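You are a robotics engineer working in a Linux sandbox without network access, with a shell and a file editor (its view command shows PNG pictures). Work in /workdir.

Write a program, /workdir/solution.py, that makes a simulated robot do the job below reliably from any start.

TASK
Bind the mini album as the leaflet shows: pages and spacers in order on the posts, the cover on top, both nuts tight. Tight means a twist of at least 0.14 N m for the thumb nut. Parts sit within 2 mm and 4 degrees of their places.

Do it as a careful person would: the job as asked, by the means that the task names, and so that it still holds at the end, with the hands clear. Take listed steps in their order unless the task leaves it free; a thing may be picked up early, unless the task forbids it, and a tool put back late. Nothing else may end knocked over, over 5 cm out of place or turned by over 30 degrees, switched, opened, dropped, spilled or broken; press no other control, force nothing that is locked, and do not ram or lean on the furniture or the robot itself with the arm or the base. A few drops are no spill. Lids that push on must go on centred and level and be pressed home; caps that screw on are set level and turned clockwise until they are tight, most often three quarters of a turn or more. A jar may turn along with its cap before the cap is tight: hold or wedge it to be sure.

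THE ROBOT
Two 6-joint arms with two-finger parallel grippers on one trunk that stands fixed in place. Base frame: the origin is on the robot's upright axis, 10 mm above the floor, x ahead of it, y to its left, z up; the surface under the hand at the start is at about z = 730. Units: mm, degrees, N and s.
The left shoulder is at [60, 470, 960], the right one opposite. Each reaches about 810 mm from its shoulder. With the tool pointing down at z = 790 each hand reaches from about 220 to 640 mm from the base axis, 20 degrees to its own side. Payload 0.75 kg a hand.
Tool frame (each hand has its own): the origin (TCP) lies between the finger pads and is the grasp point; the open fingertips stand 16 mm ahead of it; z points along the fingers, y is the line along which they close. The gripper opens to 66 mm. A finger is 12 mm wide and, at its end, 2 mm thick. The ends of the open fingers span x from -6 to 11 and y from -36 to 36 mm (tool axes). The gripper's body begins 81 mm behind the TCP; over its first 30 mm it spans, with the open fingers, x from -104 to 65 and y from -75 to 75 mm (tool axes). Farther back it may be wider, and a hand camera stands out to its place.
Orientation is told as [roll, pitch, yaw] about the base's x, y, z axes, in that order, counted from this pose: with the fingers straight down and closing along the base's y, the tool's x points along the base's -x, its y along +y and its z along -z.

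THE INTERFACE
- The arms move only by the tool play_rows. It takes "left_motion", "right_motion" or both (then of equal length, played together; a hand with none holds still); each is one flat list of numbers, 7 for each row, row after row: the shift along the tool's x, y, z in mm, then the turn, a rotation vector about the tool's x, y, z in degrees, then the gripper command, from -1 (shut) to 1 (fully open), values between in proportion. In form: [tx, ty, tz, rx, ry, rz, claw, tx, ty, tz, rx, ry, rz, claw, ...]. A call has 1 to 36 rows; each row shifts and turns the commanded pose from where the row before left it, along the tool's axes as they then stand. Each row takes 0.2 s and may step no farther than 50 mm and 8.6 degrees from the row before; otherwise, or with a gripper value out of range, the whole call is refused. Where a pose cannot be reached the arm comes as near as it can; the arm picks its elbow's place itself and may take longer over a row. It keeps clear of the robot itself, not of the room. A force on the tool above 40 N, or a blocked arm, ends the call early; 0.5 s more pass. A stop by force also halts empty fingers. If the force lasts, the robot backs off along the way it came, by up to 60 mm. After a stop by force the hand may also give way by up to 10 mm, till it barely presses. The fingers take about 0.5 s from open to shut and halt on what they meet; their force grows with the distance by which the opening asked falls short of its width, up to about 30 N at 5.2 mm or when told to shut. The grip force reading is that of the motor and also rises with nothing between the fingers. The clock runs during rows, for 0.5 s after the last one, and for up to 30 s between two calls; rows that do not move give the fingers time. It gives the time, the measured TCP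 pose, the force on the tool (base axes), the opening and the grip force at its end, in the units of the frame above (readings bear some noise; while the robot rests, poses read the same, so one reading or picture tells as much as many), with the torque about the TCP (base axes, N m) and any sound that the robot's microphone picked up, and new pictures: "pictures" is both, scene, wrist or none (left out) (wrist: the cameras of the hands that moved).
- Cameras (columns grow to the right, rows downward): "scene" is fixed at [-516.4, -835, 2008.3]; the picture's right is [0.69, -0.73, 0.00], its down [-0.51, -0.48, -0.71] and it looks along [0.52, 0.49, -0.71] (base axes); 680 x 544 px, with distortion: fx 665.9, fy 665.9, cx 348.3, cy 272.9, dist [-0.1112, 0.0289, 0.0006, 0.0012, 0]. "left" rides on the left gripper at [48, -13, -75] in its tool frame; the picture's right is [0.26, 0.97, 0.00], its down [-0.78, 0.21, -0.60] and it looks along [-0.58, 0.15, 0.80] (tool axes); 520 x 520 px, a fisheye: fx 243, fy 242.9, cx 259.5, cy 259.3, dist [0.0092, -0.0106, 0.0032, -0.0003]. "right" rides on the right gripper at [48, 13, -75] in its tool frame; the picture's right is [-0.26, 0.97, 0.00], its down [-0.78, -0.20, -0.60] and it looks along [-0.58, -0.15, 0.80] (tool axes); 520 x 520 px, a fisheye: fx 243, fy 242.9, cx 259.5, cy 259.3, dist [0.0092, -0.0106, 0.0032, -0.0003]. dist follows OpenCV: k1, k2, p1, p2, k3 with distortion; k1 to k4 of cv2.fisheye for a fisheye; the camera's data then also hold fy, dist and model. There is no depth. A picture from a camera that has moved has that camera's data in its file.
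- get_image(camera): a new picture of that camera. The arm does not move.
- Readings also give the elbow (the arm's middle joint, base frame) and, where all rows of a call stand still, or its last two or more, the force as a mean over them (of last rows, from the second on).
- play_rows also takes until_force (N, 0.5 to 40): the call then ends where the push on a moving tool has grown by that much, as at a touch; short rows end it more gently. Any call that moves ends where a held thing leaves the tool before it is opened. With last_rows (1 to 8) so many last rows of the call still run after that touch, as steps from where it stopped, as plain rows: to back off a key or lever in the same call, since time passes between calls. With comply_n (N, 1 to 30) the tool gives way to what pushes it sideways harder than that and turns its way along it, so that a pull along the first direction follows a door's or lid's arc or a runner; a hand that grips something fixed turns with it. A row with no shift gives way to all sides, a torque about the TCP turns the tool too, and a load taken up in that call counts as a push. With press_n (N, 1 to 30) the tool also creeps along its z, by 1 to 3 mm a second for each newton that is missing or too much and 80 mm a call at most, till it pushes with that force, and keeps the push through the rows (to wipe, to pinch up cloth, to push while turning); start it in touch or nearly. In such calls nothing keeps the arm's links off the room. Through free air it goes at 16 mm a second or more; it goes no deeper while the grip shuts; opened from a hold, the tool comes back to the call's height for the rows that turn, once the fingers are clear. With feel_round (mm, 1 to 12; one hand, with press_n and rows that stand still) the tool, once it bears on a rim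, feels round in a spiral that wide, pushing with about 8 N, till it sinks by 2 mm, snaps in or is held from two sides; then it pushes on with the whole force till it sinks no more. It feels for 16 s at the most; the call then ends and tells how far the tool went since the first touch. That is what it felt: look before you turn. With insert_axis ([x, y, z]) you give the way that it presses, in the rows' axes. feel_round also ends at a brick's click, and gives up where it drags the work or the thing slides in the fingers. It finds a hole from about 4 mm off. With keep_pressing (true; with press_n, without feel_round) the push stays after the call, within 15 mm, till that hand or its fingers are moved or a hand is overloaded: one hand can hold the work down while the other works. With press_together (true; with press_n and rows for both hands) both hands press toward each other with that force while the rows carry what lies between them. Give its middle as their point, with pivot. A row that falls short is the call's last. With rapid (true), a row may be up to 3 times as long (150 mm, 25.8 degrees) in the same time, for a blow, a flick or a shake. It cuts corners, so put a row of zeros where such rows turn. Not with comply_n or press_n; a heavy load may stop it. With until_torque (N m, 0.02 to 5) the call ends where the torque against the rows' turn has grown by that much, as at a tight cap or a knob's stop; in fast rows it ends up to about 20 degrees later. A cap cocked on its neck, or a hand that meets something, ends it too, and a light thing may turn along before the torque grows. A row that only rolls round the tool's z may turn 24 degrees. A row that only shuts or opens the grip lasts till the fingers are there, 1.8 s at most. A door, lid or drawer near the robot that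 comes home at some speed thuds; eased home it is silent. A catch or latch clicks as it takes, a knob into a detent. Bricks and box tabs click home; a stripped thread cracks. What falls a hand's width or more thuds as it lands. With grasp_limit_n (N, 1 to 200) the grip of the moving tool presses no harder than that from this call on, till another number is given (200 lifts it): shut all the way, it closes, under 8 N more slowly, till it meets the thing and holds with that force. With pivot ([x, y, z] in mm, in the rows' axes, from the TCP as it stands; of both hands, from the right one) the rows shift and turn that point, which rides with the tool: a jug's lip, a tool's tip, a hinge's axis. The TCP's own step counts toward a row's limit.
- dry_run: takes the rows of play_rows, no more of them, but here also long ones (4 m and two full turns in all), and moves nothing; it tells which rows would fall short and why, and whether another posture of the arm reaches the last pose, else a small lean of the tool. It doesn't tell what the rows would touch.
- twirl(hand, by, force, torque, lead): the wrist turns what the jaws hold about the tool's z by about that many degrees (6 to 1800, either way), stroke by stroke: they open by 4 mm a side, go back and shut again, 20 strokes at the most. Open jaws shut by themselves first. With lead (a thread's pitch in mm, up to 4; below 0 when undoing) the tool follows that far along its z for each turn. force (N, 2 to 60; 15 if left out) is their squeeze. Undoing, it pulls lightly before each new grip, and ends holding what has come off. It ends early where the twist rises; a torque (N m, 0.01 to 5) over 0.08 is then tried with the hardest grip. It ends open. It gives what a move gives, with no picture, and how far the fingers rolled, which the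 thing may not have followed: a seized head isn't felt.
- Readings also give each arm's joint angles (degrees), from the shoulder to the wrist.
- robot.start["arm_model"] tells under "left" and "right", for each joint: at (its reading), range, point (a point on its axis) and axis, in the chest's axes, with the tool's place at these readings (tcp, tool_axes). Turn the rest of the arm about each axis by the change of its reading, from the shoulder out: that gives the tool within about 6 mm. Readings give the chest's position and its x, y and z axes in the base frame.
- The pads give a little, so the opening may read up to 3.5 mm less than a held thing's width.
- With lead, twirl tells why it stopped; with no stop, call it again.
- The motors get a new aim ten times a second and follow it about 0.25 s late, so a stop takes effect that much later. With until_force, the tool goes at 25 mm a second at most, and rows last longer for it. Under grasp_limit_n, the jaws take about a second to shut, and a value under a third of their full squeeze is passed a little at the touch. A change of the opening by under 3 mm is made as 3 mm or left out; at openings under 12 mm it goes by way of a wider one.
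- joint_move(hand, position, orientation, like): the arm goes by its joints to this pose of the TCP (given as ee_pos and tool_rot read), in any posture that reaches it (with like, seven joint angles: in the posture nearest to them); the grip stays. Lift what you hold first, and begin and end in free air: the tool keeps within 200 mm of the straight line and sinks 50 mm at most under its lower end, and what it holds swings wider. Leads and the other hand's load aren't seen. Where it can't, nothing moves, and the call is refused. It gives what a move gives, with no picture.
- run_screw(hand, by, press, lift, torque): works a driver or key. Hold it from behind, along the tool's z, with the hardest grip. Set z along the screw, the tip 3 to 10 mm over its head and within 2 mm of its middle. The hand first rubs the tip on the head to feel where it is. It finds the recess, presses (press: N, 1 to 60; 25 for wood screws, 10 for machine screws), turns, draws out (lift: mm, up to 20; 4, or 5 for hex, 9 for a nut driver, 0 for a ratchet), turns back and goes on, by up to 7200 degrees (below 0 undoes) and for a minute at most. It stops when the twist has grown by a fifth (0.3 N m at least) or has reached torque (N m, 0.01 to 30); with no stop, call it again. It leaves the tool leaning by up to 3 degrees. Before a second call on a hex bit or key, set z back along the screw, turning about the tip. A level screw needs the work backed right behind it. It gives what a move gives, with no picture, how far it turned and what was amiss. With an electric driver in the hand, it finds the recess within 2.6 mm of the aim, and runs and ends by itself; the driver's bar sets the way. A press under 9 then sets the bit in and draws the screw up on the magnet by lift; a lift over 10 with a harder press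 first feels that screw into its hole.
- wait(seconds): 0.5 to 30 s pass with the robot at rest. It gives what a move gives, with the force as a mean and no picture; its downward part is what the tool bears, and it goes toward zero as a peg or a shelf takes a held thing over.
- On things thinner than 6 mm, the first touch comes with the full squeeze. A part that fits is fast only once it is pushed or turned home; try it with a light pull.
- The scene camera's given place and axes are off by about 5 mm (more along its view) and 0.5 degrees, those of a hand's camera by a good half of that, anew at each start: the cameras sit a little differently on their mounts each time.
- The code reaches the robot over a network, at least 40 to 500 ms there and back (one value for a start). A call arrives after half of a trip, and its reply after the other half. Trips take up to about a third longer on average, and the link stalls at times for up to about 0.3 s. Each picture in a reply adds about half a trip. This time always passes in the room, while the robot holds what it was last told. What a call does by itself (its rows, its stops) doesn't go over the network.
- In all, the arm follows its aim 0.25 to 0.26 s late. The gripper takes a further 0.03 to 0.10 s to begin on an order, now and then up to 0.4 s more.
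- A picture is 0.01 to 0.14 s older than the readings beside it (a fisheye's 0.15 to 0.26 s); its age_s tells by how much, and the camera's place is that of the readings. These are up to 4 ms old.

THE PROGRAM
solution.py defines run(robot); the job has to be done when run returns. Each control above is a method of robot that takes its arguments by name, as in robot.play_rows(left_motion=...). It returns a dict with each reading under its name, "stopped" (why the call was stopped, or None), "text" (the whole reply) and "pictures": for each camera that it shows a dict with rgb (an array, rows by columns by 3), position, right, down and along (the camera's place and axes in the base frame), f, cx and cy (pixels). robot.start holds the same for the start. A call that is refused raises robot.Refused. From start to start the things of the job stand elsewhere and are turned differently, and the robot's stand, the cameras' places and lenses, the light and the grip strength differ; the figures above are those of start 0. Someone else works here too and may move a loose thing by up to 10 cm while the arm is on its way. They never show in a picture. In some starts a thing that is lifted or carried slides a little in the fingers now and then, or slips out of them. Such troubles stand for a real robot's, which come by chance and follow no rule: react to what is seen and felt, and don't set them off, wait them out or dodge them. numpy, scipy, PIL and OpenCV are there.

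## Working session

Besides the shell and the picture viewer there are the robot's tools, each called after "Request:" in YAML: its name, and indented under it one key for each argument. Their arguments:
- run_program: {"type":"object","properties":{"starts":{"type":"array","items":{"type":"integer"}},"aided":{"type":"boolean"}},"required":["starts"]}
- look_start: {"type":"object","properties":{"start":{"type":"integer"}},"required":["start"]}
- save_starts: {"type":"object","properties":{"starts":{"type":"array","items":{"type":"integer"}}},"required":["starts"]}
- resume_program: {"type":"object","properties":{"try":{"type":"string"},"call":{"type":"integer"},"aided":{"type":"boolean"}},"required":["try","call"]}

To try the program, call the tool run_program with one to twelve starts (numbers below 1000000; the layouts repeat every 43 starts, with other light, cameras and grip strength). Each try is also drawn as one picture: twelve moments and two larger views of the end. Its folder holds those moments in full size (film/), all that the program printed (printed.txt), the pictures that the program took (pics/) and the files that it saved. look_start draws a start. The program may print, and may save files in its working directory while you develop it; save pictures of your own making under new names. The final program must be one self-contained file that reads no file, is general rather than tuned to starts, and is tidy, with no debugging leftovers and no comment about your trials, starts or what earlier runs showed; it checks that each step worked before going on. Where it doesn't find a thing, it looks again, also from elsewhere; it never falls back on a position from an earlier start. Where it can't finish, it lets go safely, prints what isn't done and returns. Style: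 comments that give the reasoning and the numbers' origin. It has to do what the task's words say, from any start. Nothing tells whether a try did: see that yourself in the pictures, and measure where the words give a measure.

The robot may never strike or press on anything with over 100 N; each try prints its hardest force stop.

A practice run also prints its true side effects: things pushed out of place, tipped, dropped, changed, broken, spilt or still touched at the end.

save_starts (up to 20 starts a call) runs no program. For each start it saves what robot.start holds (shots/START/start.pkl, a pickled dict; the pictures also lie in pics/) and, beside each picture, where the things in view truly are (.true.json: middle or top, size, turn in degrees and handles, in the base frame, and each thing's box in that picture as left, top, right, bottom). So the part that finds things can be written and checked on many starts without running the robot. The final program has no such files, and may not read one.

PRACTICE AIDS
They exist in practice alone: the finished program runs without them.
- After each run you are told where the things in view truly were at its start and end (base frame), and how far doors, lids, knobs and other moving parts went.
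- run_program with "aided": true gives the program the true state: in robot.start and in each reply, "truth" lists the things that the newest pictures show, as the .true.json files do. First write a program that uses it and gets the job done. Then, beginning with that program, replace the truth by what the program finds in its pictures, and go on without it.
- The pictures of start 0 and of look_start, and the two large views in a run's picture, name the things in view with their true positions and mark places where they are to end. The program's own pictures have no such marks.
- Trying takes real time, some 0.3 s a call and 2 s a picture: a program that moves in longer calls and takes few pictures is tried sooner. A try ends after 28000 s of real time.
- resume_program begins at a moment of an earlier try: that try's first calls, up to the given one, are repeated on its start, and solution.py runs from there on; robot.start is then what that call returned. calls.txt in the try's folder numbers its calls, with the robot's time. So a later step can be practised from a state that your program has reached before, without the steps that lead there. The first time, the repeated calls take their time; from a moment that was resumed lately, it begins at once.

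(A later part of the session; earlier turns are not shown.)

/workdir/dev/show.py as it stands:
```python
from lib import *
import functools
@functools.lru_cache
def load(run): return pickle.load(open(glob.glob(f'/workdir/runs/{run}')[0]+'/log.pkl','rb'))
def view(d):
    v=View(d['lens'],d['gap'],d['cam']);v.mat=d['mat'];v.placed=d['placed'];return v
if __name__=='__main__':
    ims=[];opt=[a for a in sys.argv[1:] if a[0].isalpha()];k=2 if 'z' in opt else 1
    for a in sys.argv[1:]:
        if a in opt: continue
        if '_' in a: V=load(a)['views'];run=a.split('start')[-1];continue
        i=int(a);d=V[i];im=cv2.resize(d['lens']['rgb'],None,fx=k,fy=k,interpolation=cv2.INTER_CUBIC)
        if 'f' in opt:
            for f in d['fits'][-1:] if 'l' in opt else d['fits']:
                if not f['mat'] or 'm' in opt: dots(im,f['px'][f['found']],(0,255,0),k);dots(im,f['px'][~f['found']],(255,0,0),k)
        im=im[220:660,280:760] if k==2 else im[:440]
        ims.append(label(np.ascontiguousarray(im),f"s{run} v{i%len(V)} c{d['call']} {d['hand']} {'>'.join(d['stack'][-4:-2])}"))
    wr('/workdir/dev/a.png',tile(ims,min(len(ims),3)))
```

Request:
run_program:
  starts: [1,2,3,7,8,10]

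```text
start 1: the program ran to its end; ended at 837 s after 404 calls; force stops 1, the hardest at 40 N; side effects: none; picture: runs/044_start1/film.png
truly, at the start (base frame, mm): album back cover middle [490.0, -10.0, 768.0], turned -101.0 degrees; album page middle [495.0, -220.0, 756.0], turned -101.0 degrees; spacer strip middle [413.0, 215.0, 755.0], turned -101.0 degrees; album page middle [488.0, 200.0, 756.0], turned -101.0 degrees; spacer strip middle [332.0, -187.0, 755.0], turned -101.0 degrees; album page middle [576.0, 182.0, 755.0], turned -101.0 degrees; album front cover middle [410.0, -203.0, 755.0], turned -101.0 degrees; thumb nut middle [298.0, 67.0, 752.0], turned 42.0 degrees; thumb nut middle [616.0, 93.0, 752.0], turned -81.0 degrees; album project board middle [431.0, 2.0, 745.0], turned -101.0 degrees
truly, at the end (base frame, mm): album back cover middle [343.0, 5.0, 760.0], turned -104.0 degrees; album page middle [339.0, 5.0, 751.0], turned -104.0 degrees; album page middle [340.0, 5.0, 757.0], turned -104.0 degrees; album page middle [340.0, 5.0, 762.0], turned -104.0 degrees; album front cover middle [343.0, 5.0, 765.0], turned -104.0 degrees; thumb nut middle [347.0, -53.0, 773.0], turned 41.0 degrees; thumb nut middle [373.0, 54.0, 773.0], turned -81.0 degrees; tree layer middle [484.0, -589.0, 795.0], turned -97.0 degrees; battery light bar middle [438.0, -583.0, 753.0], turned -97.0 degrees; scalloped mount middle [532.0, -595.0, 795.0], turned -97.0 degrees; grass layer middle [582.0, -601.0, 795.0], turned -97.0 degrees; sky layer middle [627.0, -607.0, 795.0], turned -97.0 degrees
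Trying again: drop.
Trying again: drop.
Trying again: the right arm was stopped (stopped in row 5 (right hand): the force on the tool passed its limit at 40 N (the readings are from after the stop)).
Trying again: a nut is not where it was.
Trying again: a nut is not where it was.
Trying again: a nut taken for loose is on a post.
The album is bound and both nuts are tight.

start 2: the program ran to its end; ended at 730 s after 339 calls; force stops 1, the hardest at 51 N; side effects: none; picture: runs/044_start2/film.png
truly, at the start (base frame, mm): album back cover middle [484.0, -11.0, 771.0], turned -93.0 degrees; album page middle [521.0, -218.0, 759.0], turned -93.0 degrees; spacer strip middle [373.0, 199.0, 757.0], turned -93.0 degrees; album page middle [450.0, 195.0, 759.0], turned -93.0 degrees; spacer strip middle [354.0, -211.0, 757.0], turned -93.0 degrees; album page middle [540.0, 191.0, 757.0], turned -93.0 degrees; album front cover middle [434.0, -214.0, 757.0], turned -93.0 degrees; thumb nut middle [273.0, -202.0, 755.0], turned 172.0 degrees; thumb nut middle [323.0, 217.0, 755.0], turned -27.0 degrees; album project board middle [424.0, -9.0, 747.0], turned -93.0 degrees
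truly, at the end (base frame, mm): album back cover middle [304.0, 1.0, 763.0], turned -97.0 degrees; album page middle [300.0, 1.0, 754.0], turned -98.0 degrees; spacer strip middle [322.0, -2.0, 761.0], turned -97.0 degrees; album page middle [301.0, 1.0, 760.0], turned -97.0 degrees; spacer strip middle [321.0, -2.0, 755.0], turned -97.0 degrees; album page middle [301.0, 1.0, 765.0], turned -97.0 degrees; album front cover middle [303.0, 1.0, 768.0], turned -97.0 degrees; thumb nut middle [329.0, 53.0, 776.0], turned -51.0 degrees; battery light bar middle [482.0, -586.0, 756.0], turned -93.0 degrees; tree layer middle [529.0, -589.0, 798.0], turned -93.0 degrees; scalloped mount middle [577.0, -591.0, 798.0], turned -93.0 degrees; grass layer middle [627.0, -594.0, 798.0], turned -93.0 degrees; sky layer middle [672.0, -597.0, 798.0], turned -93.0 degrees
Trying again: drop.
Trying again: drop.
Trying again: drop.
Trying again: a nut is not where it was.
Trying again: drop.
Trying again: a nut taken for loose is on a post.
Trying again: drop.
Trying again: the right arm was stopped (stopped in row 4 (right hand): the force on the tool passed its limit at 51 N (the readings are from after the stop)).
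Trying again: a nut is not where it was.
Trying again: a nut taken for loose is on a post.
The album is bound and both nuts are tight.

start 3: the program ran to its end; ended at 281 s after 131 calls; force stops 0; side effects: none; picture: runs/044_start3/film.png
truly, at the start (base frame, mm): album back cover middle [454.0, 17.0, 773.0], turned -98.0 degrees; album page middle [471.0, -193.0, 761.0], turned -98.0 degrees; spacer strip middle [363.0, 236.0, 759.0], turned -98.0 degrees; album page middle [439.0, 226.0, 761.0], turned -98.0 degrees; spacer strip middle [306.0, -170.0, 759.0], turned -98.0 degrees; album page middle [528.0, 213.0, 759.0], turned -98.0 degrees; album front cover middle [386.0, -181.0, 759.0], turned -98.0 degrees; thumb nut middle [261.0, -69.0, 756.0], turned -134.0 degrees; thumb nut middle [527.0, -195.0, 756.0], turned -22.0 degrees; album project board middle [394.0, 25.0, 749.0], turned -98.0 degrees; tree layer middle [456.0, -579.0, 799.0], turned -98.0 degrees; battery light bar middle [410.0, -573.0, 757.0], turned -98.0 degrees
truly, at the end (base frame, mm): album back cover middle [281.0, 15.0, 765.0], turned -98.0 degrees; album page middle [277.0, 16.0, 756.0], turned -98.0 degrees; spacer strip middle [317.0, 15.0, 751.0], turned -98.0 degrees; album page middle [277.0, 15.0, 762.0], turned -98.0 degrees; album page middle [528.0, 213.0, 759.0], turned -98.0 degrees; album front cover middle [386.0, -181.0, 759.0], turned -98.0 degrees; thumb nut middle [357.0, -67.0, 756.0], turned -152.0 degrees; thumb nut middle [527.0, -195.0, 756.0], turned -22.0 degrees; tree layer middle [456.0, -579.0, 799.0], turned -98.0 degrees; battery light bar middle [410.0, -573.0, 757.0], turned -98.0 degrees; scalloped mount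 middle [503.0, -586.0, 800.0], turned -98.0 degrees; grass layer middle [554.0, -593.0, 800.0], turned -98.0 degrees; sky layer middle [598.0, -599.0, 799.0], turned -98.0 degrees; album project board middle [394.0, 25.0, 749.0], turned -98.0 degrees; light box case middle [451.0, -786.0, 802.0], turned -98.0 degrees
Trying again: drop.
Trying again: drop.
Trying again: the second spacer is out of reach.
Trying again: the second spacer is out of reach.
Trying again: the second spacer is out of reach.
Trying again: the second spacer is out of reach.
Trying again: the second spacer is out of reach.
Trying again: the second spacer is out of reach.
Not done: the second spacer is not on the posts; the green page is not on the posts; the front cover is not on the posts; 2 of the 2 nuts not tight; the second spacer is out of reach.

start 7: the program ran to its end; ended at 763 s after 358 calls; force stops 0; side effects: none; picture: runs/044_start7/film.png
truly, at the start (base frame, mm): album back cover middle [434.0, -70.0, 773.0], turned -97.0 degrees; album page middle [455.0, -279.0, 761.0], turned -97.0 degrees; spacer strip middle [339.0, 148.0, 759.0], turned -97.0 degrees; album page middle [415.0, 138.0, 761.0], turned -97.0 degrees; spacer strip middle [290.0, -259.0, 759.0], turned -97.0 degrees; album page middle [504.0, 128.0, 759.0], turned -97.0 degrees; album front cover middle [369.0, -269.0, 759.0], turned -97.0 degrees; thumb nut middle [299.0, 17.0, 756.0], turned -86.0 degrees; thumb nut middle [316.0, -152.0, 756.0], turned 158.0 degrees; album project board middle [374.0, -63.0, 749.0], turned -97.0 degrees; tree layer middle [451.0, -649.0, 800.0], turned -96.0 degrees; scalloped mount middle [498.0, -653.0, 800.0], turned -96.0 degrees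; grass layer middle [549.0, -658.0, 800.0], turned -96.0 degrees; battery light bar middle [404.0, -644.0, 758.0], turned -96.0 degrees; sky layer middle [594.0, -663.0, 800.0], turned -96.0 degrees; album leaflet middle [711.0, -6.0, 873.0], turned -94.0 degrees
truly, at the end (base frame, mm): album back cover middle [246.0, -1.0, 765.0], turned -103.0 degrees; album page middle [243.0, -1.0, 756.0], turned -103.0 degrees; spacer strip middle [264.0, -6.0, 763.0], turned -103.0 degrees; album page middle [243.0, -1.0, 762.0], turned -103.0 degrees; spacer strip middle [264.0, -6.0, 757.0], turned -103.0 degrees; album page middle [243.0, -1.0, 766.0], turned -103.0 degrees; album front cover middle [246.0, -1.0, 769.0], turned -103.0 degrees; thumb nut middle [276.0, 48.0, 777.0], turned -131.0 degrees; thumb nut middle [252.0, -59.0, 777.0], turned 136.0 degrees; tree layer middle [451.0, -649.0, 800.0], turned -96.0 degrees; battery light bar middle [404.0, -644.0, 758.0], turned -96.0 degrees; scalloped mount middle [498.0, -653.0, 800.0], turned -96.0 degrees; grass layer middle [549.0, -658.0, 800.0], turned -96.0 degrees; album project board middle [374.0, -63.0, 749.0], turned -97.0 degrees; sky layer middle [594.0, -663.0, 800.0], turned -96.0 degrees
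Trying again: drop.
Trying again: drop.
Trying again: drop.
Trying again: drop.
Trying again: drop.
Trying again: a nut taken for loose is on a post.
The album is bound and both nuts are tight.

start 8: the program ran to its end; ended at 490 s after 237 calls; force stops 0; side effects: none; picture: runs/044_start8/film.png
truly, at the start (base frame, mm): album back cover middle [450.0, 30.0, 771.0], turned -98.0 degrees; album page middle [466.0, -180.0, 759.0], turned -98.0 degrees; spacer strip middle [361.0, 250.0, 757.0], turned -98.0 degrees; album page middle [437.0, 239.0, 759.0], turned -98.0 degrees; spacer strip middle [301.0, -156.0, 757.0], turned -98.0 degrees; album page middle [526.0, 226.0, 757.0], turned -98.0 degrees; album front cover middle [380.0, -167.0, 757.0], turned -98.0 degrees; thumb nut middle [276.0, 20.0, 755.0], turned 69.0 degrees; thumb nut middle [582.0, 51.0, 746.0], turned -79.0 degrees; album project board middle [390.0, 38.0, 747.0], turned -98.0 degrees
truly, at the end (base frame, mm): album back cover middle [239.0, 48.0, 763.0], turned -99.0 degrees; album page middle [326.0, 137.0, 751.0], turned -110.0 degrees; spacer strip middle [303.0, 30.0, 757.0], turned -99.0 degrees; album page middle [280.0, 34.0, 756.0], turned -99.0 degrees; spacer strip middle [344.0, 137.0, 752.0], turned -110.0 degrees; album page middle [526.0, 226.0, 757.0], turned -98.0 degrees; album front cover middle [388.0, -155.0, 757.0], turned -100.0 degrees; thumb nut middle [316.0, 193.0, 755.0], turned 85.0 degrees; thumb nut middle [582.0, 51.0, 746.0], turned -79.0 degrees; tree layer middle [456.0, -549.0, 798.0], turned -97.0 degrees; battery light bar middle [409.0, -543.0, 756.0], turned -97.0 degrees; scalloped mount middle [503.0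, -555.0, 798.0], turned -97.0 degrees; grass layer middle [554.0, -561.0, 798.0], turned -97.0 degrees; sky layer middle [598.0, -567.0, 798.0], turned -97.0 degrees; album project board middle [391.0, 39.0, 747.0], turned -98.0 degrees; light box case middle [453.0, -755.0, 801.0], turned -97.0 degrees
Trying again: drop.
Trying again: drop.
Trying again: drop.
Trying again: drop.
Trying again: drop.
Trying again: the second spacer does not sit on the posts.
Trying again: the second spacer does not sit on the posts.
Trying again: the second spacer does not sit on the posts.
Trying again: the second spacer does not sit on the posts.
Trying again: the second spacer does not sit on the posts.
Trying again: the second spacer does not sit on the posts.
Not done: the second spacer is not on the posts; the green page is not on the posts; the front cover is not on the posts; 2 of the 2 nuts not tight; the second spacer does not sit on the posts.

start 10: the program ran to its end; ended at 875 s after 435 calls; force stops 0; side effects: none; picture: runs/044_start10/film.png
truly, at the start (base frame, mm): album back cover middle [401.0, 92.0, 763.0], turned -76.0 degrees; album page middle [497.0, -96.0, 751.0], turned -76.0 degrees; spacer strip middle [235.0, 261.0, 749.0], turned -76.0 degrees; album page middle [309.0, 280.0, 751.0], turned -76.0 degrees; spacer strip middle [336.0, -137.0, 749.0], turned -76.0 degrees; album page middle [396.0, 302.0, 749.0], turned -76.0 degrees; album front cover middle [413.0, -117.0, 749.0], turned -76.0 degrees; thumb nut middle [274.0, -16.0, 747.0], turned 54.0 degrees; thumb nut middle [234.0, -42.0, 747.0], turned -32.0 degrees; album project board middle [343.0, 77.0, 739.0], turned -76.0 degrees
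truly, at the end (base frame, mm): album back cover middle [280.0, 23.0, 755.0], turned -81.0 degrees; album page middle [276.0, 22.0, 746.0], turned -81.0 degrees; album page middle [276.0, 21.0, 752.0], turned -81.0 degrees; album page middle [276.0, 22.0, 756.0], turned -81.0 degrees; album front cover middle [280.0, 22.0, 759.0], turned -81.0 degrees; thumb nut middle [306.0, -29.0, 767.0], turned 76.0 degrees; thumb nut middle [289.0, 80.0, 767.0], turned 83.0 degrees; battery light bar middle [553.0, -472.0, 748.0], turned -78.0 degrees; tree layer middle [598.0, -462.0, 790.0], turned -78.0 degrees; scalloped mount middle [645.0, -451.0, 790.0], turned -78.0 degrees; grass layer middle [695.0, -440.0, 790.0], turned -78.0 degrees; album project board middle [343.0, 77.0, 739.0], turned -76.0 degrees; album leaflet middle [683.0, 231.0, 863.0], turned -89.0 degrees; sky layer middle [739.0, -431.0, 790.0], turned -78.0 degrees
Trying again: drop.
Trying again: drop.
Trying again: a nut is not where it was.
Trying again: drop.
Trying again: drop.
Trying again: drop.
Trying again: drop.
The album is bound and both nuts are tight.
```

```bash
cd /workdir; grep -E 'DROP|TROUBLE|LAYER|plan|site|find|album' runs/044_start8/notes.txt | head -60 | cut -c1-150
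```

```text
[c6 v2] site [12. 40.  8.] 606.75 [  20. -112.    0.] 544.00 626.86 [ 0.39 60.04  8.    0.    0.   -0.02]
[c9 v5]   plan thumb nut 7.11 ('left', array([  37.55, -109.29,    4.  ,    0.  ,    0.  ,   36.87]), array([-144.  ,  -96.  ,    0.  ,    0.  ,    0.
[c21 v9] site [  20. -112.    0.] 544.00 [  20. -112.    0.] 544.00 626.86 [ 0.39 60.04  8.    0.    0.   -0.02]
[c21 v9]   plan back cover 24.07 ('left', array([ 3.07, 60.04,  5.88, -0.  , -8.  , -0.02]), array([  20., -112.,    0.,    0.,    0.,    0.]))
[c31 v14] site [  20. -112.    0.] 544.00 [  20. -112.    0.] 544.00 544.08 [  19.84 -110.99    0.      0.      0.      0.01]
[c31 v14]   plan blue page 3.19 ('right', array([202.3 , 110.15,   5.5 ,   0.  ,   0.  , 179.96]), array([  19.84, -110.99,   38.7 ,    0.  ,    0.  ,
[c38 v17] DROP blue page [118.21  25.46  58.82  -0.01   0.07   0.03]
[c38 v17] TROUBLE drop ['run', 'work', 'g', 'add_layer', 'bring_layer', 'g', 'thread', 'travel', 'move', 'follow', 'send', '_play']
[c41 v19] site [  20. -116.    0.] 544.81 [  20. -116.    0.] 544.81 545.54 [  19.74 -111.      0.      0.      0.     -0.02]
[c41 v19]   plan blue page 3.08 ('right', array([189.65,  98.39,   5.5 ,   0.  ,   0.  , 179.27]), array([  19.74, -111.  ,   38.7 ,    0.  ,    0.  ,
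[c49 v23]   album 1.00 0.97 [ 0.26  0.05 -0.11  0.01  0.04  0.03]
[c60 v26] LAYER blue page [ 0.67  0.25 -0.02 -0.14  0.18 -0.2 ]
[c60 v26]   plan first spacer 2.43 ('right', array([202.18, -60.17,   5.5 ,   0.  ,   0.  , 180.  ]), array([ 19.23, -91.  ,  38.7 ,   0.  ,   0.  ,  
[c66 v30]   album 1.00 0.98 [ 0.21 -0.11 -0.03  0.    0.01  0.15]
[c67 v30] DROP first spacer [ 17.47 -90.56  55.78   0.36   0.06   0.13]
[c67 v30] TROUBLE drop ['run', 'work', 'g', 'add_layer', 'bring_layer', 'g', 'thread', 'move', 'follow', 'send', '_play']
[c71 v32]   album 0.95 0.93 [-0.69 -0.59  0.09 -0.02 -0.03 -0.03]
[c71 v32]   plan first spacer 2.12 ('right', array([ 47.36, -55.  ,  -2.5 ,   0.  ,   0.  , 179.93]), array([ 18.71, -91.71,  38.7 ,   0.  ,   0.  ,  
[c82 v36]   album 1.00 0.98 [ 0.22  0.27 -0.03  0.    0.01 -0.19]
[c92 v39] LAYER first spacer [-0.18 -2.76  0.21  0.88 -0.28  0.16]
[c92 v39]   plan yellow page 5.74 ('left', array([-202.59,   16.31,    5.5 ,    0.  ,    0.  ,    0.02]), array([  17.79, -113.61,   38.7 ,    0.  ,  
[c102 v43]   album 0.86 0.79 [-0.88  0.29  0.07  0.   -0.03 -0.2 ]
[c104 v44] DROP yellow page [  16.15 -113.38   31.28    0.02    0.24   -0.44]
[c104 v44] TROUBLE drop ['run', 'work', 'g', 'add_layer', 'bring_layer', 'g', 'thread', 'move', 'follow', 'send', '_play']
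[c106 v45]   find yellow page 0.97 0.95 201.88 [  17.01 -141.12    9.29    0.36   -0.41   -0.35]
[c106 v45]   plan yellow page 51.71 ('left', array([ -22.27, -140.86,    6.51,    0.36,   -0.41,   -0.35]), array([-40., -44.,   0.,   0.,   0.,   0.]
[c116 v48] DROP yellow page [-39.26 -48.78  22.68  -0.46   0.35  -0.2 ]
[c116 v48] TROUBLE drop ['run', 'work', 'g', 'add_layer', 'bring_layer', 'relay', 'carry', 'put', 'travel', 'move', 'follow', 'send', '_play']
[c118 v49]   find yellow page 0.99 0.97 208.65 [-40.95 -50.08   6.79  -0.08  -0.15  -0.16]
[c119 v50]   album not seen 0.53 0.52 24.41
[c120 v51]   album not seen 0.46 0.37 18.49
[c122 v52]   album not seen 0.46 0.42 17.50
[c124 v53]   album not seen 0.48 0.29 16.05
[c126 v54]   album not seen 0.45 0.35 16.50
[c128 v55]   album not seen 0.49 0.48 14.61
[c130 v56]   album not seen 0.81 0.30 42.94
[c132 v57]   album not seen 0.61 0.25 27.13
[c134 v58]   album 0.69 0.66 [188.79 121.62   1.95   2.93   4.14   0.25]
[c134 v58]   plan back cover inf None
[c134 v58]   plan yellow page 30.17 ('right', array([-43.55, -53.57,   5.03,  24.79,   0.08, 178.12]), array([206.51,   7.03,  38.7 ,   0.  ,   0.  , 
[c144 v62]   album 0.72 0.58 [-1.6  -1.18 -0.04  0.01  0.01 -0.03]
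[c159 v65] LAYER yellow page [ 0.37 -0.06  2.04  0.22  0.01  0.02]
[c172 v67] LAYER yellow page [-5.51  3.    0.92  0.05  0.12 -0.69]
[c184 v69] LAYER yellow page [-1.6   1.45  2.17  0.45  0.06 -0.11]
[c196 v71] LAYER yellow page [-1.1   0.48  2.1   0.34  0.08 -0.1 ]
[c208 v73] LAYER yellow page [-3.38  1.95  0.84  0.04  0.13 -0.01]
[c208 v73]   plan back cover 35.34 ('right', array([184.86,  13.88,  -1.4 ,  37.31,  -0.18, 175.54]), array([  20., -112.,    0.,    0.,    0.,    0.]
[c209 v74]   album 0.88 0.64 [-0.22  0.18  0.93  0.05  0.04 -0.02]
[c217 v75]   album 0.75 0.50 [ 1.6   4.96 -0.27 -0.04  0.01 -0.54]
[c217 v75]   plan second spacer 5.67 ('left', array([-202.87,  -60.23,    5.5 ,    0.  ,    0.  ,   -0.02]), array([ 21.76, -89.04,  38.7 ,   0.  ,   
[c225 v79]   album 0.93 0.91 [-0.62  1.24 -0.12  0.02 -0.03  0.02]
[c228 v80] DROP second spacer [ 19.58 -87.39  29.5    0.11   0.35  -0.67]
[c228 v80] TROUBLE drop ['run', 'work', 'g', 'add_layer', 'bring_layer', 'g', 'thread', 'settle', 'send', '_play']
[c230 v81] LAYER second spacer [ 0.25  1.09 -3.32 -2.73  0.93 -0.23]
[c230 v81] TROUBLE the second spacer does not sit on the posts ['run', 'work', 'g', 'add_layer']
[c231 v82] LAYER second spacer [ 0.3   1.09 -3.4  -2.73  0.95 -0.2 ]
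[c231 v82] TROUBLE the second spacer does not sit on the posts ['run', 'work', 'g', 'add_layer']
[c232 v83] LAYER second spacer [ 0.24  1.11 -3.5  -2.73  0.96 -0.19]
[c232 v83] TROUBLE the second spacer does not sit on the posts ['run', 'work', 'g', 'add_layer']
[c233 v84] LAYER second spacer [ 0.18  1.19 -3.57 -2.73  0.97 -0.18]
```

```bash
cd /workdir; for s in 1 2; do n=$(grep -n 'TROUBLE.*force' runs/044_start$s/notes.txt | head -1 | cut -d: -f1);  sed -n "$((n-14)),$((n+1))p" runs/044_start$s/notes.txt | sed 's/the right arm was.*stop)//' | cut -c1-170; echo; done; grep -A6 DROP runs/044_start3/notes.txt | tail -7 | cut -c1-150
```

```text
[c282 v90]   nut 1.48 [ -36.78 -143.38    7.  ] [ 0.06 -0.4   0.  ]
[c283 v91]   nut 1.48 [ -36.35 -143.55    7.  ] [ 0.43 -0.17  0.  ]
[c288 v91]   at [ 0.9  -1.02  0.07 -0.39 -0.22  0.21]
[c289 v92]   nut 1.25 [-1.3   0.28  4.25] [ 0.68  0.28 -0.  ]
[c290 v92] # thread
[c291 v93]   nut 1.21 [-1.93  0.43  4.25] [-0.63  0.43 -0.  ]
[c291 v93]   album 1.00 0.96 [-0.92  0.87  0.09 -0.   -0.02 -0.09]
[c292 v94]   nut 1.21 [-1.63  0.01  4.25] [0.3  0.01 0.  ]
[c293 v94]   hover [-0.05  0.34  1.96  0.17  0.16 -0.16]
[c294 v94] DROP thumb nut [ 73.07 -61.58  30.1    0.26  -0.06  38.29]
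[c294 v94] TROUBLE drop ['run', 'work', 'g', 'add_nut', 'g', 'thread', 'work_down', 'sink', 'send', '_play']
[c296 v94]    !! play_rows stopped in row 5 (right hand): the force on the tool passed its limit at 40 N (the readings are from after the stop); the commanded pose is now
[c297 v94]    !! play_rows None {'stops so far': '1, the hardest at 40 N'}
[c298 v94]    !! play_rows None {'stops so far': '1, the hardest at 40 N'}
[c298 v94] TROUBLE ) ['run', 'recover', 'let_go', 'move', 'follow', 'send', '_play', 'play']
[c299 v94]    !! play_rows None {'stops so far': '1, the hardest at 40 N'}

[c231 v99]   nut 1.53 [ 200.21 -142.13    7.  ] [ 0.58 -0.29  0.  ]
[c232 v100]   nut 1.51 [ 200.17 -142.03    7.  ] [-0.04  0.1  -0.  ]
[c233 v100]   at [-0.29  1.1  -0.75  0.2   0.07 -0.32]
[c234 v101]   nut 1.33 [-0.63  0.07  5.11] [0.11 0.07 0.  ]
[c235 v101] # thread
[c236 v102]   nut 1.22 [-0.99  0.05  5.11] [-0.37  0.05 -0.  ]
[c236 v102]   album 0.91 0.88 [ 1.21 -0.09  0.07 -0.01 -0.03 -0.15]
[c237 v103]   nut 1.21 [-0.9   0.22  5.11] [ 0.09  0.22 -0.  ]
[c238 v103]   hover [-0.68 -0.97  1.71 -0.22  0.16  0.27]
[c239 v103] DROP thumb nut [  45.44 -113.98   30.1    -0.16    0.11   81.49]
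[c239 v103] TROUBLE drop ['run', 'work', 'g', 'add_nut', 'g', 'thread', 'work_down', 'sink', 'send', '_play']
[c241 v103]    !! play_rows stopped in row 4 (right hand): the force on the tool passed its limit at 51 N (the readings are from after the stop); the commanded pose is no
[c242 v103]    !! play_rows None {'stops so far': '1, the hardest at 51 N'}
[c243 v103]    !! play_rows None {'stops so far': '1, the hardest at 51 N'}
[c243 v103] TROUBLE ) ['run', 'recover', 'let_go', 'move', 'follow', 'send', '_play', 'play']
[c244 v103]    !! play_rows None {'stops so far': '1, the hardest at 51 N'}

[c115 v51] DROP second spacer [ 23.46 -90.36  43.15   0.46   0.17  -0.21]
[c115 v51] TROUBLE drop ['run', 'work', 'g', 'add_layer', 'bring_layer', 'g', 'thread', 'move', 'follow', 'send', '_play']
[c117 v52]   locate second spacer 0.59 0.18 68.79 [  1.64 -15.33   0.05  -0.    -0.02  -0.93]
[c117 v52]   locate second spacer 0.57 0.11 65.90 [ -1.12 -16.06   6.25  -9.29   0.67  -0.82]
[c117 v52]   locate second spacer 0.55 0.11 63.97 [ -2.71 -16.32   7.9  -14.08   0.24  -0.88]
[c117 v52]   find second spacer 0.98 0.95 111.70 [ 20.02 -75.23   0.51  -0.96   0.23  -0.29]
[c118 v53]   album 0.99 0.98 [ 0.53  0.41  0.24  0.   -0.01 -0.25]
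```

```bash
cd /workdir/dev; python show.py 044_start8 45 47 48 49 50 58 f l; awk -F'[c ]' '$2>=106 && $2<=118' ../runs/044_start8/notes.txt | cut -c1-130
```

```text
[c106 v45]   locate yellow page 0.20 0.07 45.93 [-0.01  0.71 -0.03  0.   -0.01  0.24]
[c106 v45]   locate yellow page 0.22 0.15 50.96 [ 0.14  0.17 -1.78 -8.5  -0.78  0.17]
[c106 v45]   locate yellow page 0.22 0.14 49.97 [  0.23  -0.03  -3.98 -12.96  -0.91   0.13]
[c106 v45]   find yellow page 0.97 0.95 201.88 [  17.01 -141.12    9.29    0.36   -0.41   -0.35]
[c106 v45] # add_layer
[c106 v45]   plan yellow page 51.71 ('left', array([ -22.27, -140.86,    6.51,    0.36,   -0.41,   -0.35]), array([-40., -44.,   0
[c107 v46]   locate yellow page 0.96 0.92 214.48 [ 0.01 -0.04 -0.04  0.01  0.1  -0.  ]
[c108 v47]   locate yellow page 0.93 0.92 205.43 [ 0.    0.02 -0.09 -0.02  0.09 -0.01]
[c113 v47]   at [ 0.09 -0.73 -3.94  0.    0.08  0.02]
[c114 v48]   held 0.88 0.81 [ 0.75 -0.52 -0.19 -0.22  0.05  0.26]
[c116 v48] DROP yellow page [-39.26 -48.78  22.68  -0.46   0.35  -0.2 ]
[c116 v48] TROUBLE drop ['run', 'work', 'g', 'add_layer', 'bring_layer', 'relay', 'carry', 'put', 'travel', 'move', 'follow', 'sen
[c118 v49]   locate yellow page 0.22 0.19 49.00 [-10.12  -5.72   0.02  -0.     0.01  -0.03]
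[c118 v49]   locate yellow page 0.24 0.19 54.87 [-8.34 -5.19  7.43  6.38  6.61 -0.69]
[c118 v49]   locate yellow page 0.30 0.24 67.71 [ 1.35 -5.31 10.34  1.31  2.87 -0.2 ]
[c118 v49]   find yellow page 0.99 0.97 208.65 [-40.95 -50.08   6.79  -0.08  -0.15  -0.16]
```

View /workdir/dev/a.png

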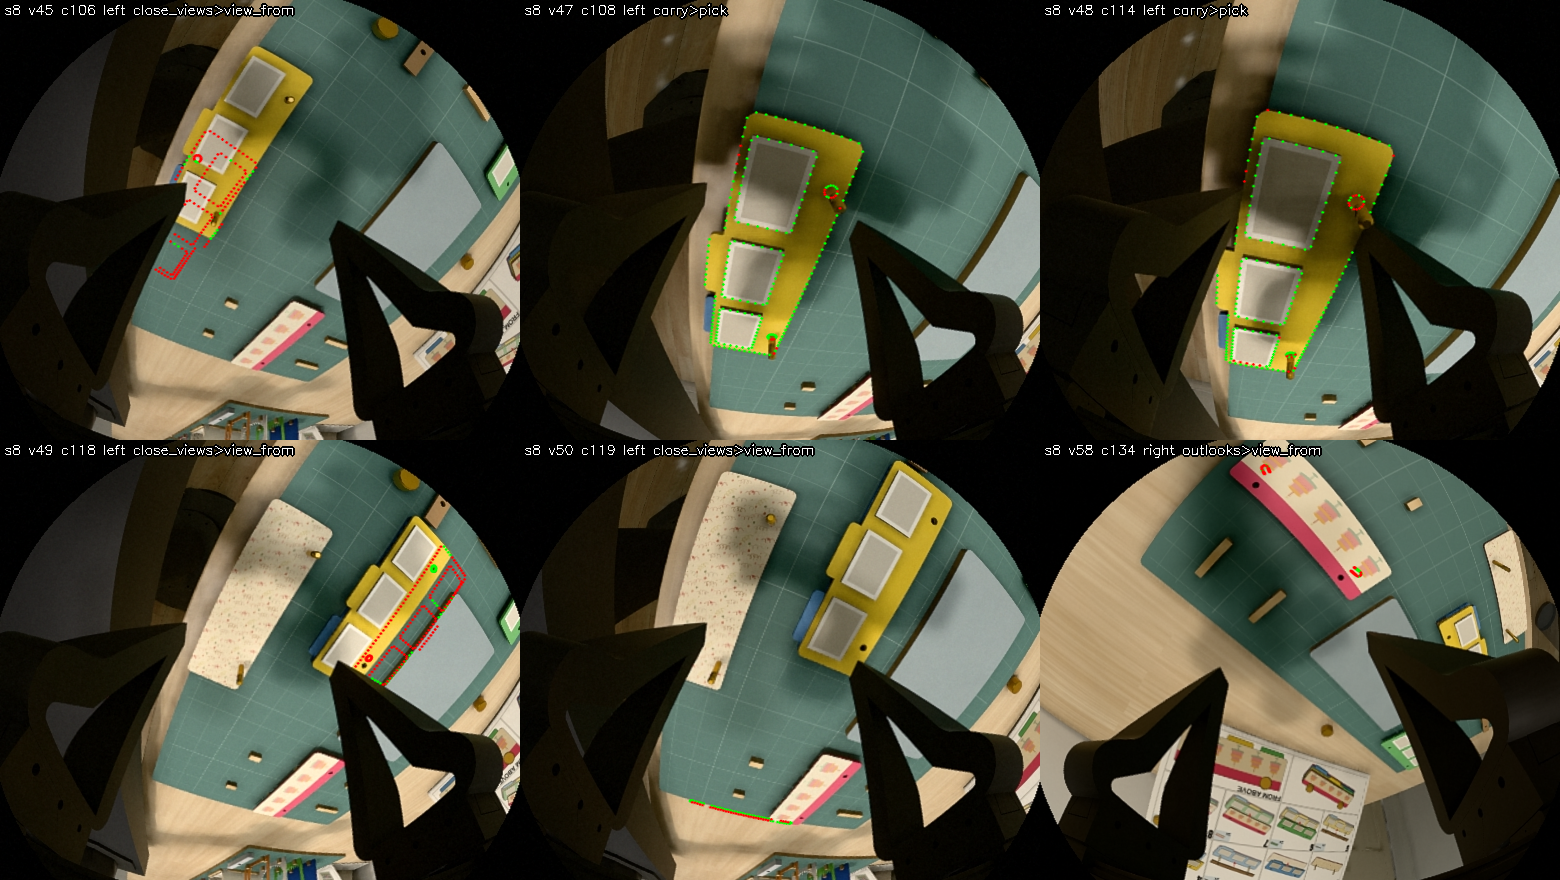

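```bash
cd /workdir && wc -l src/* && cat mk.sh && cat src/g_job.py
```

```text
    86 src/a_geom.py
   156 src/b_kit.py
   347 src/c_vision.py
   149 src/d_nut.py
   350 src/e_arm.py
   323 src/f_bench.py
   217 src/g_job.py
   354 src/h_bind.py
   105 src/i_run.py
    64 src/z_dev.py
  2151 total
#!/bin/bash
# usage: mk.sh [extra files]  -> dev build ; mk.sh final
cd /workdir
if [ "$1" = final ]; then cat src/[a-y]*.py | grep -v '^ *note(' > solution.py; else cat src/[a-y]*.py "$@" src/z_dev.py > solution.py; fi
python -m py_compile solution.py


# ---------------------------------------------------------------- taking and putting down

PAD_X = -2.7                       # the pads' middle lies this far to the camera's side of the hand's axis
DROP = 6.0                         # fingertips that reach below a thing keep it this far off the floor
EASY_STRETCH = 545.0               # from the shoulder; the upright hand reaches 595
CHANCE = np.random.default_rng(0)


class Grasp:
    """A way to hold a thing.

    tip: the tip's pose in the thing's frame; width: what the fingers close on; near: how well the
    hand has to be placed; give: how much higher it may stay where the floor is in the way;
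    way_in: from how far behind and above it comes; play: how much wider the fingers open.
    """

    def __init__(self, tip, width, cost, near=1.5, give=0.0, way_in=(0, 12), play=16):
        self.tip, self.width, self.cost, self.near, self.give, self.way_in = tip, width, cost, near, give, way_in
        self.gap = min(width + play, 66)

    def at(self, place, ground, drop=0.0):
        """The tip's pose with the thing at a place, or as much as `drop` above it."""
        tip = place @ self.tip
        return raised(tip, np.clip(-headroom(ground, tip, self.gap, self.width + 3), 0, max(self.give, drop)))

    def before(self, tip):
        back, up = self.way_in
        return pose(*-back * unit(tip[:2, 0]), up) @ tip


def edge_grasps(part, x=0.0):
    """Grasps across a part.  In its middle, a push on both posts is balanced.

    Leaning adds reach.  Sideways it lifts one fingertip, so the other needs room below the part.
    """
    tab = 7.0 * (part.tab is not None and abs(x - part.tab) < 20)
    return [Grasp(pose(x, -tab / 2, -2.5 - abs(tip) / 4) @ rot_z(flip) @ rot_x(tip) @ rot_y(-lean) @ pose(-PAD_X),
                  part.width + tab, lean + 4 * abs(tip) + abs(x) + 5 * (16 - play), near=1.0 if tab or play < 16 else 1.5,
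                  give=3.5 + lean / 10 - abs(tip) / 4, play=play)
            for flip in (0, 180) for lean in (0, 8, 16, 24, 30) for tip in (0, -3.5, 3.5, -7, 7) for play in (16, 8)]


def tab_grasps(part):
    """Grasps on the ends of a page's tab.  The hand can lean back, so it reaches much farther."""
    if part.tab is None:
        return []
    return [Grasp(pose(part.tab, -25.5, 1) @ rot_z(90) @ rot_y(-lean) @ pose(-2), 40.0, lean, near=1.2,
                  give=2.0, way_in=(10, 8))
            for lean in (30, 36, 42, 48)]


def nut_grasps():
    """Grasps on a nut's head from all round it, and on its two ends for one that lies beside a wall."""
    pads = pose(-PAD_X, 0, -4.5)
    return ([Grasp(pose(z=8.5) @ rot_z(turn) @ rot_y(-lean) @ pads, NUT_WIDTH, min(abs(lean), 45) / 2,
                   give=2.5, way_in=(0, 18))
             for turn in range(0, 360, 10) for lean in range(-160, 161, 5)]
            + [Grasp(pose(z=NUT_TOP / 2) @ rot_z(turn) @ rot_x(way) @ pads, NUT_TOP, 90, give=2.5, way_in=(0, 18))
               for turn in range(0, 360, 5) for way in (90, -90)])


def turning_grasps():
    """Grasps with a nut on the hand's axis, or as near to it as the pads safely hold it."""
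    return [Grasp(rot_z(turn) @ pose(1, 0, 3), NUT_WIDTH, 0, near=1.0, way_in=(0, 17)) for turn in range(0, 360, 20)]


class Handler(Bench):
    """Picking things up and putting them down."""

    def effort(self, arm, tip, relief, gap=0, width=0):
        """The cost of a pose of the hand that shuts from `gap` to `width`: infinite if out of reach or in collision."""
        if tilt_of(tip) > 56 or headroom(relief, tip, gap, width + 3) < -0.8:
            return np.inf
        room = min(arm.room(tip), arm.room(raised(tip, lift_for(tip))) + 2)
        if room < 0 or not shuns_deck(arm, tip, gap):
            return np.inf
        cramped = max(0, -headroom(relief, tip, gap + 8))
        askew = 60 * abs(tip[2, 1]) + 2 * max(0, tilt_of(tip) - 42)
        tried = sum(max(0, 60 - norm(apply(tip - failed, hand_points(gap)), axis=1).max()) for failed in arm.failures)
        return max(0, 15 - room) + abs(arm.joints_for(tip)[5]) / 20 + 2 * min(cramped, 10) + askew + tried

    def whim(self, count=None):
        """Chance costs that grow with the setbacks, so that what keeps failing is tried another way."""
        return CHANCE.uniform(0, 15 * max(0, self.setbacks - 1), count)

    def plan(self, thing, grasps, goals, arms=None, without=()):
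        """The best (arm, grasp, goal) to take a thing somewhere, or None.

        goals(arm, grasp) gives pairs of a cost and a pose of the thing, the cheapest first.
        """
        relief, ground = self.relief([thing, *without]), self.relief(self.parts + self.nuts)
        picks = [(grasp.cost + self.whim() + self.effort(arm, tip, relief, grasp.gap, grasp.width), arm, grasp)
                 for grasp in grasps for tip in [grasp.at(thing.pose, relief)] for arm in arms or self.arms]
        least, best = np.inf, None
        for cost, arm, grasp in sorted(picks, key=lambda pick: pick[0]):
            for extra, goal in goals(arm, grasp) if cost < least else ():
                if cost + extra >= least:
                    break
                total = cost + extra + self.effort(arm, grasp.at(goal, ground, DROP), relief, grasp.gap, grasp.width)
                if total < least:
                    least, best = total, (arm, grasp, goal)
        note('  plan', thing.name, least, best and (best[0].hand, to_six(thing.pose @ best[1].tip), to_six(best[2])))
        return best

    def pick(self, arm, thing, grasp):
        """Take a thing, looking at it twice on the way in case it has been moved."""
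        arm.other.park()
        arm.grip(grasp.gap, 0)
        arm.travel(raised(grasp.before(thing.pose @ grasp.tip), 35), picture=True)
        for last in (False, True):
            if not self.locate(self.look(arm), thing):
                raise Trouble(f"the {thing.name} is not where it was")
            relief = self.relief([thing])
            tip = grasp.at(thing.pose, relief)
            if not last:
                arm.move(grasp.before(tip), step=15, picture=True)
        arm.settle(grasp.before(tip), grasp.near, above=4)
        if grasp.give and headroom(relief, tip, grasp.gap) < 0.5:      # it lies flat: the fingertips have to touch
            arm.move(raised(tip, -1.5), step=5, free=False)
        else:
            arm.move(tip, step=5)
        arm.settle(tip, grasp.near + 0.7, 2)
        note('  at', to_six(inv(tip) @ arm.tip))
        self.close(arm, thing, grasp.width, picture=True)
        arm.held, arm.held_gap, arm.taken_at = thing, arm.gap, arm.tip
        arm.in_hand = inv(arm.tip) @ thing.pose
        self.look(arm)
        arm.move(raised(arm.tip, 25), step=12)

    def close(self, arm, thing, width, **options):
        arm.grip(0, 4, **options)
        if not width - 4 < arm.gap < width + 2:              # the pads give by up to 3.5 mm
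            arm.failures.append(arm.tip)
            raise Trouble(f"the fingers did not close on the {thing.name} ({arm.gap} mm)")

    def release(self, arm, by=12):
        """Open the fingers and lift the hand clear."""
        if arm.held:
            arm.held.pose, arm.held = arm.tip @ arm.in_hand, None
        arm.grip(arm.gap + by)
        arm.move(raised(arm.tip, 15), raised(arm.tip, max(30, lift_for(arm.tip))), step=15, picture=True)

    def put(self, arm, place):
        """Lay the held thing down."""
        thing = arm.held
        arm.travel(raised(place, 25) @ inv(arm.in_hand), picture=True)
        self.look(arm)
        tip = place @ inv(arm.in_hand)
        tip = raised(tip, np.clip(-headroom(self.relief([thing]), tip, arm.gap), 0, DROP))
        arm.move(tip, step=8, free=False)
        arm.settle(tip, 5, 2)
        self.release(arm)
        if thing in self.parts:
            thing.pose = levelled(thing.pose, place[2, 3])
            self.search(thing, [self.look(arm)])

    def handy_places(self, arm, without, half=(NUT_R, NUT_R), margin=16):
        """Some free places with their costs, those that an arm reaches best first."""
        places = self.free_places(half, margin, without)
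        costs = np.maximum(arm.stretch(places) - EASY_STRETCH, 0) * 2 + abs(arm.stretch(places) - 450) / 10
        costs += np.maximum(abs(places[:, :2]) + half + 60 - MAT_HALF, 0).sum(1) / 3        # away from the rim
        costs += self.whim(len(costs))
        chosen = []
        while len(chosen) < 50 and np.isfinite(costs).any():
            k = costs.argmin()
            chosen.append((costs[k], pose(*places[k])))
            costs[norm(places - places[k], axis=1) < 25] = np.inf
        return chosen

    def carry(self, thing, plan):
        if not plan:
            raise Trouble(f"the {thing.name} is out of reach")
        arm, grasp, place = plan
        self.pick(arm, thing, grasp)
        self.put(arm, place)

    def relay(self, part):
        """Bring a part that no hand can take straight to its place nearer, or make room for that."""
        def plan(without):
            places = {arm: self.handy_places(arm, [part, *without], part.half + [0, 5], (4, 10)) for arm in self.arms}
            return self.plan(part, grasps, lambda arm, _: places[arm], without=without)

        grasps = tab_grasps(part) + [grasp for x in (0, -42, 42, -60, 60) for grasp in edge_grasps(part, x)]
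        direct = plan([])
        roomy = direct or plan(self.nuts)
        if roomy is direct:
            self.carry(part, direct)
        else:
            self.make_room(part, roomy[2][:3, 3])

    def make_room(self, part, place):
        """Move the nut that is most in the way of a part's place, if possible off the mat's free middle."""
        def clearance(point):
            return (abs(point - place)[:2] - part.half).max()

        nut = min(self.nuts, key=lambda n: clearance(n.middle))
        arm = min(self.arms, key=lambda a: a.stretch(nut.middle))
        self.examine(nut)
        places = [(cost + 30 * (abs(spot[:2, 3] - [0, -50]) < (130, 60)).all(), spot)
                  for cost, spot in self.handy_places(arm, [nut]) if clearance(spot[:3, 3]) > 48]
        self.shift(nut, sorted(places, key=lambda p: p[0]))

    def shift(self, nut, places):
        """Move a nut to one of some places, and stand it as near to upright as the hand can lean."""
        def goals(arm, grasp):
            stands = min((rot_y(-lean) @ inv(grasp.tip) for lean in sorted(range(-40, 46, 5), key=abs)),
                         key=lambda m: round(tilt_of(m)))
            amiss = tilt_of(stands)                         # let go within 20 degrees, it rights itself
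            for cost, place in places:
                for turn in (0, -35, 35, -70, 70):
                    goal = rot_z(arm.bearing(place[:3, 3]) + turn) @ stands
                    goal[:3, 3] = place[:3, 3] + UP * nut_height(amiss) - goal[:3, 2] * NUT_TOP / 2
                    yield cost + np.interp(amiss, (0, 20, 21, 100, 180), (0, 60, 160, 180, 500)), goal

        self.carry(nut, self.plan(nut, nut_grasps(), goals))
```

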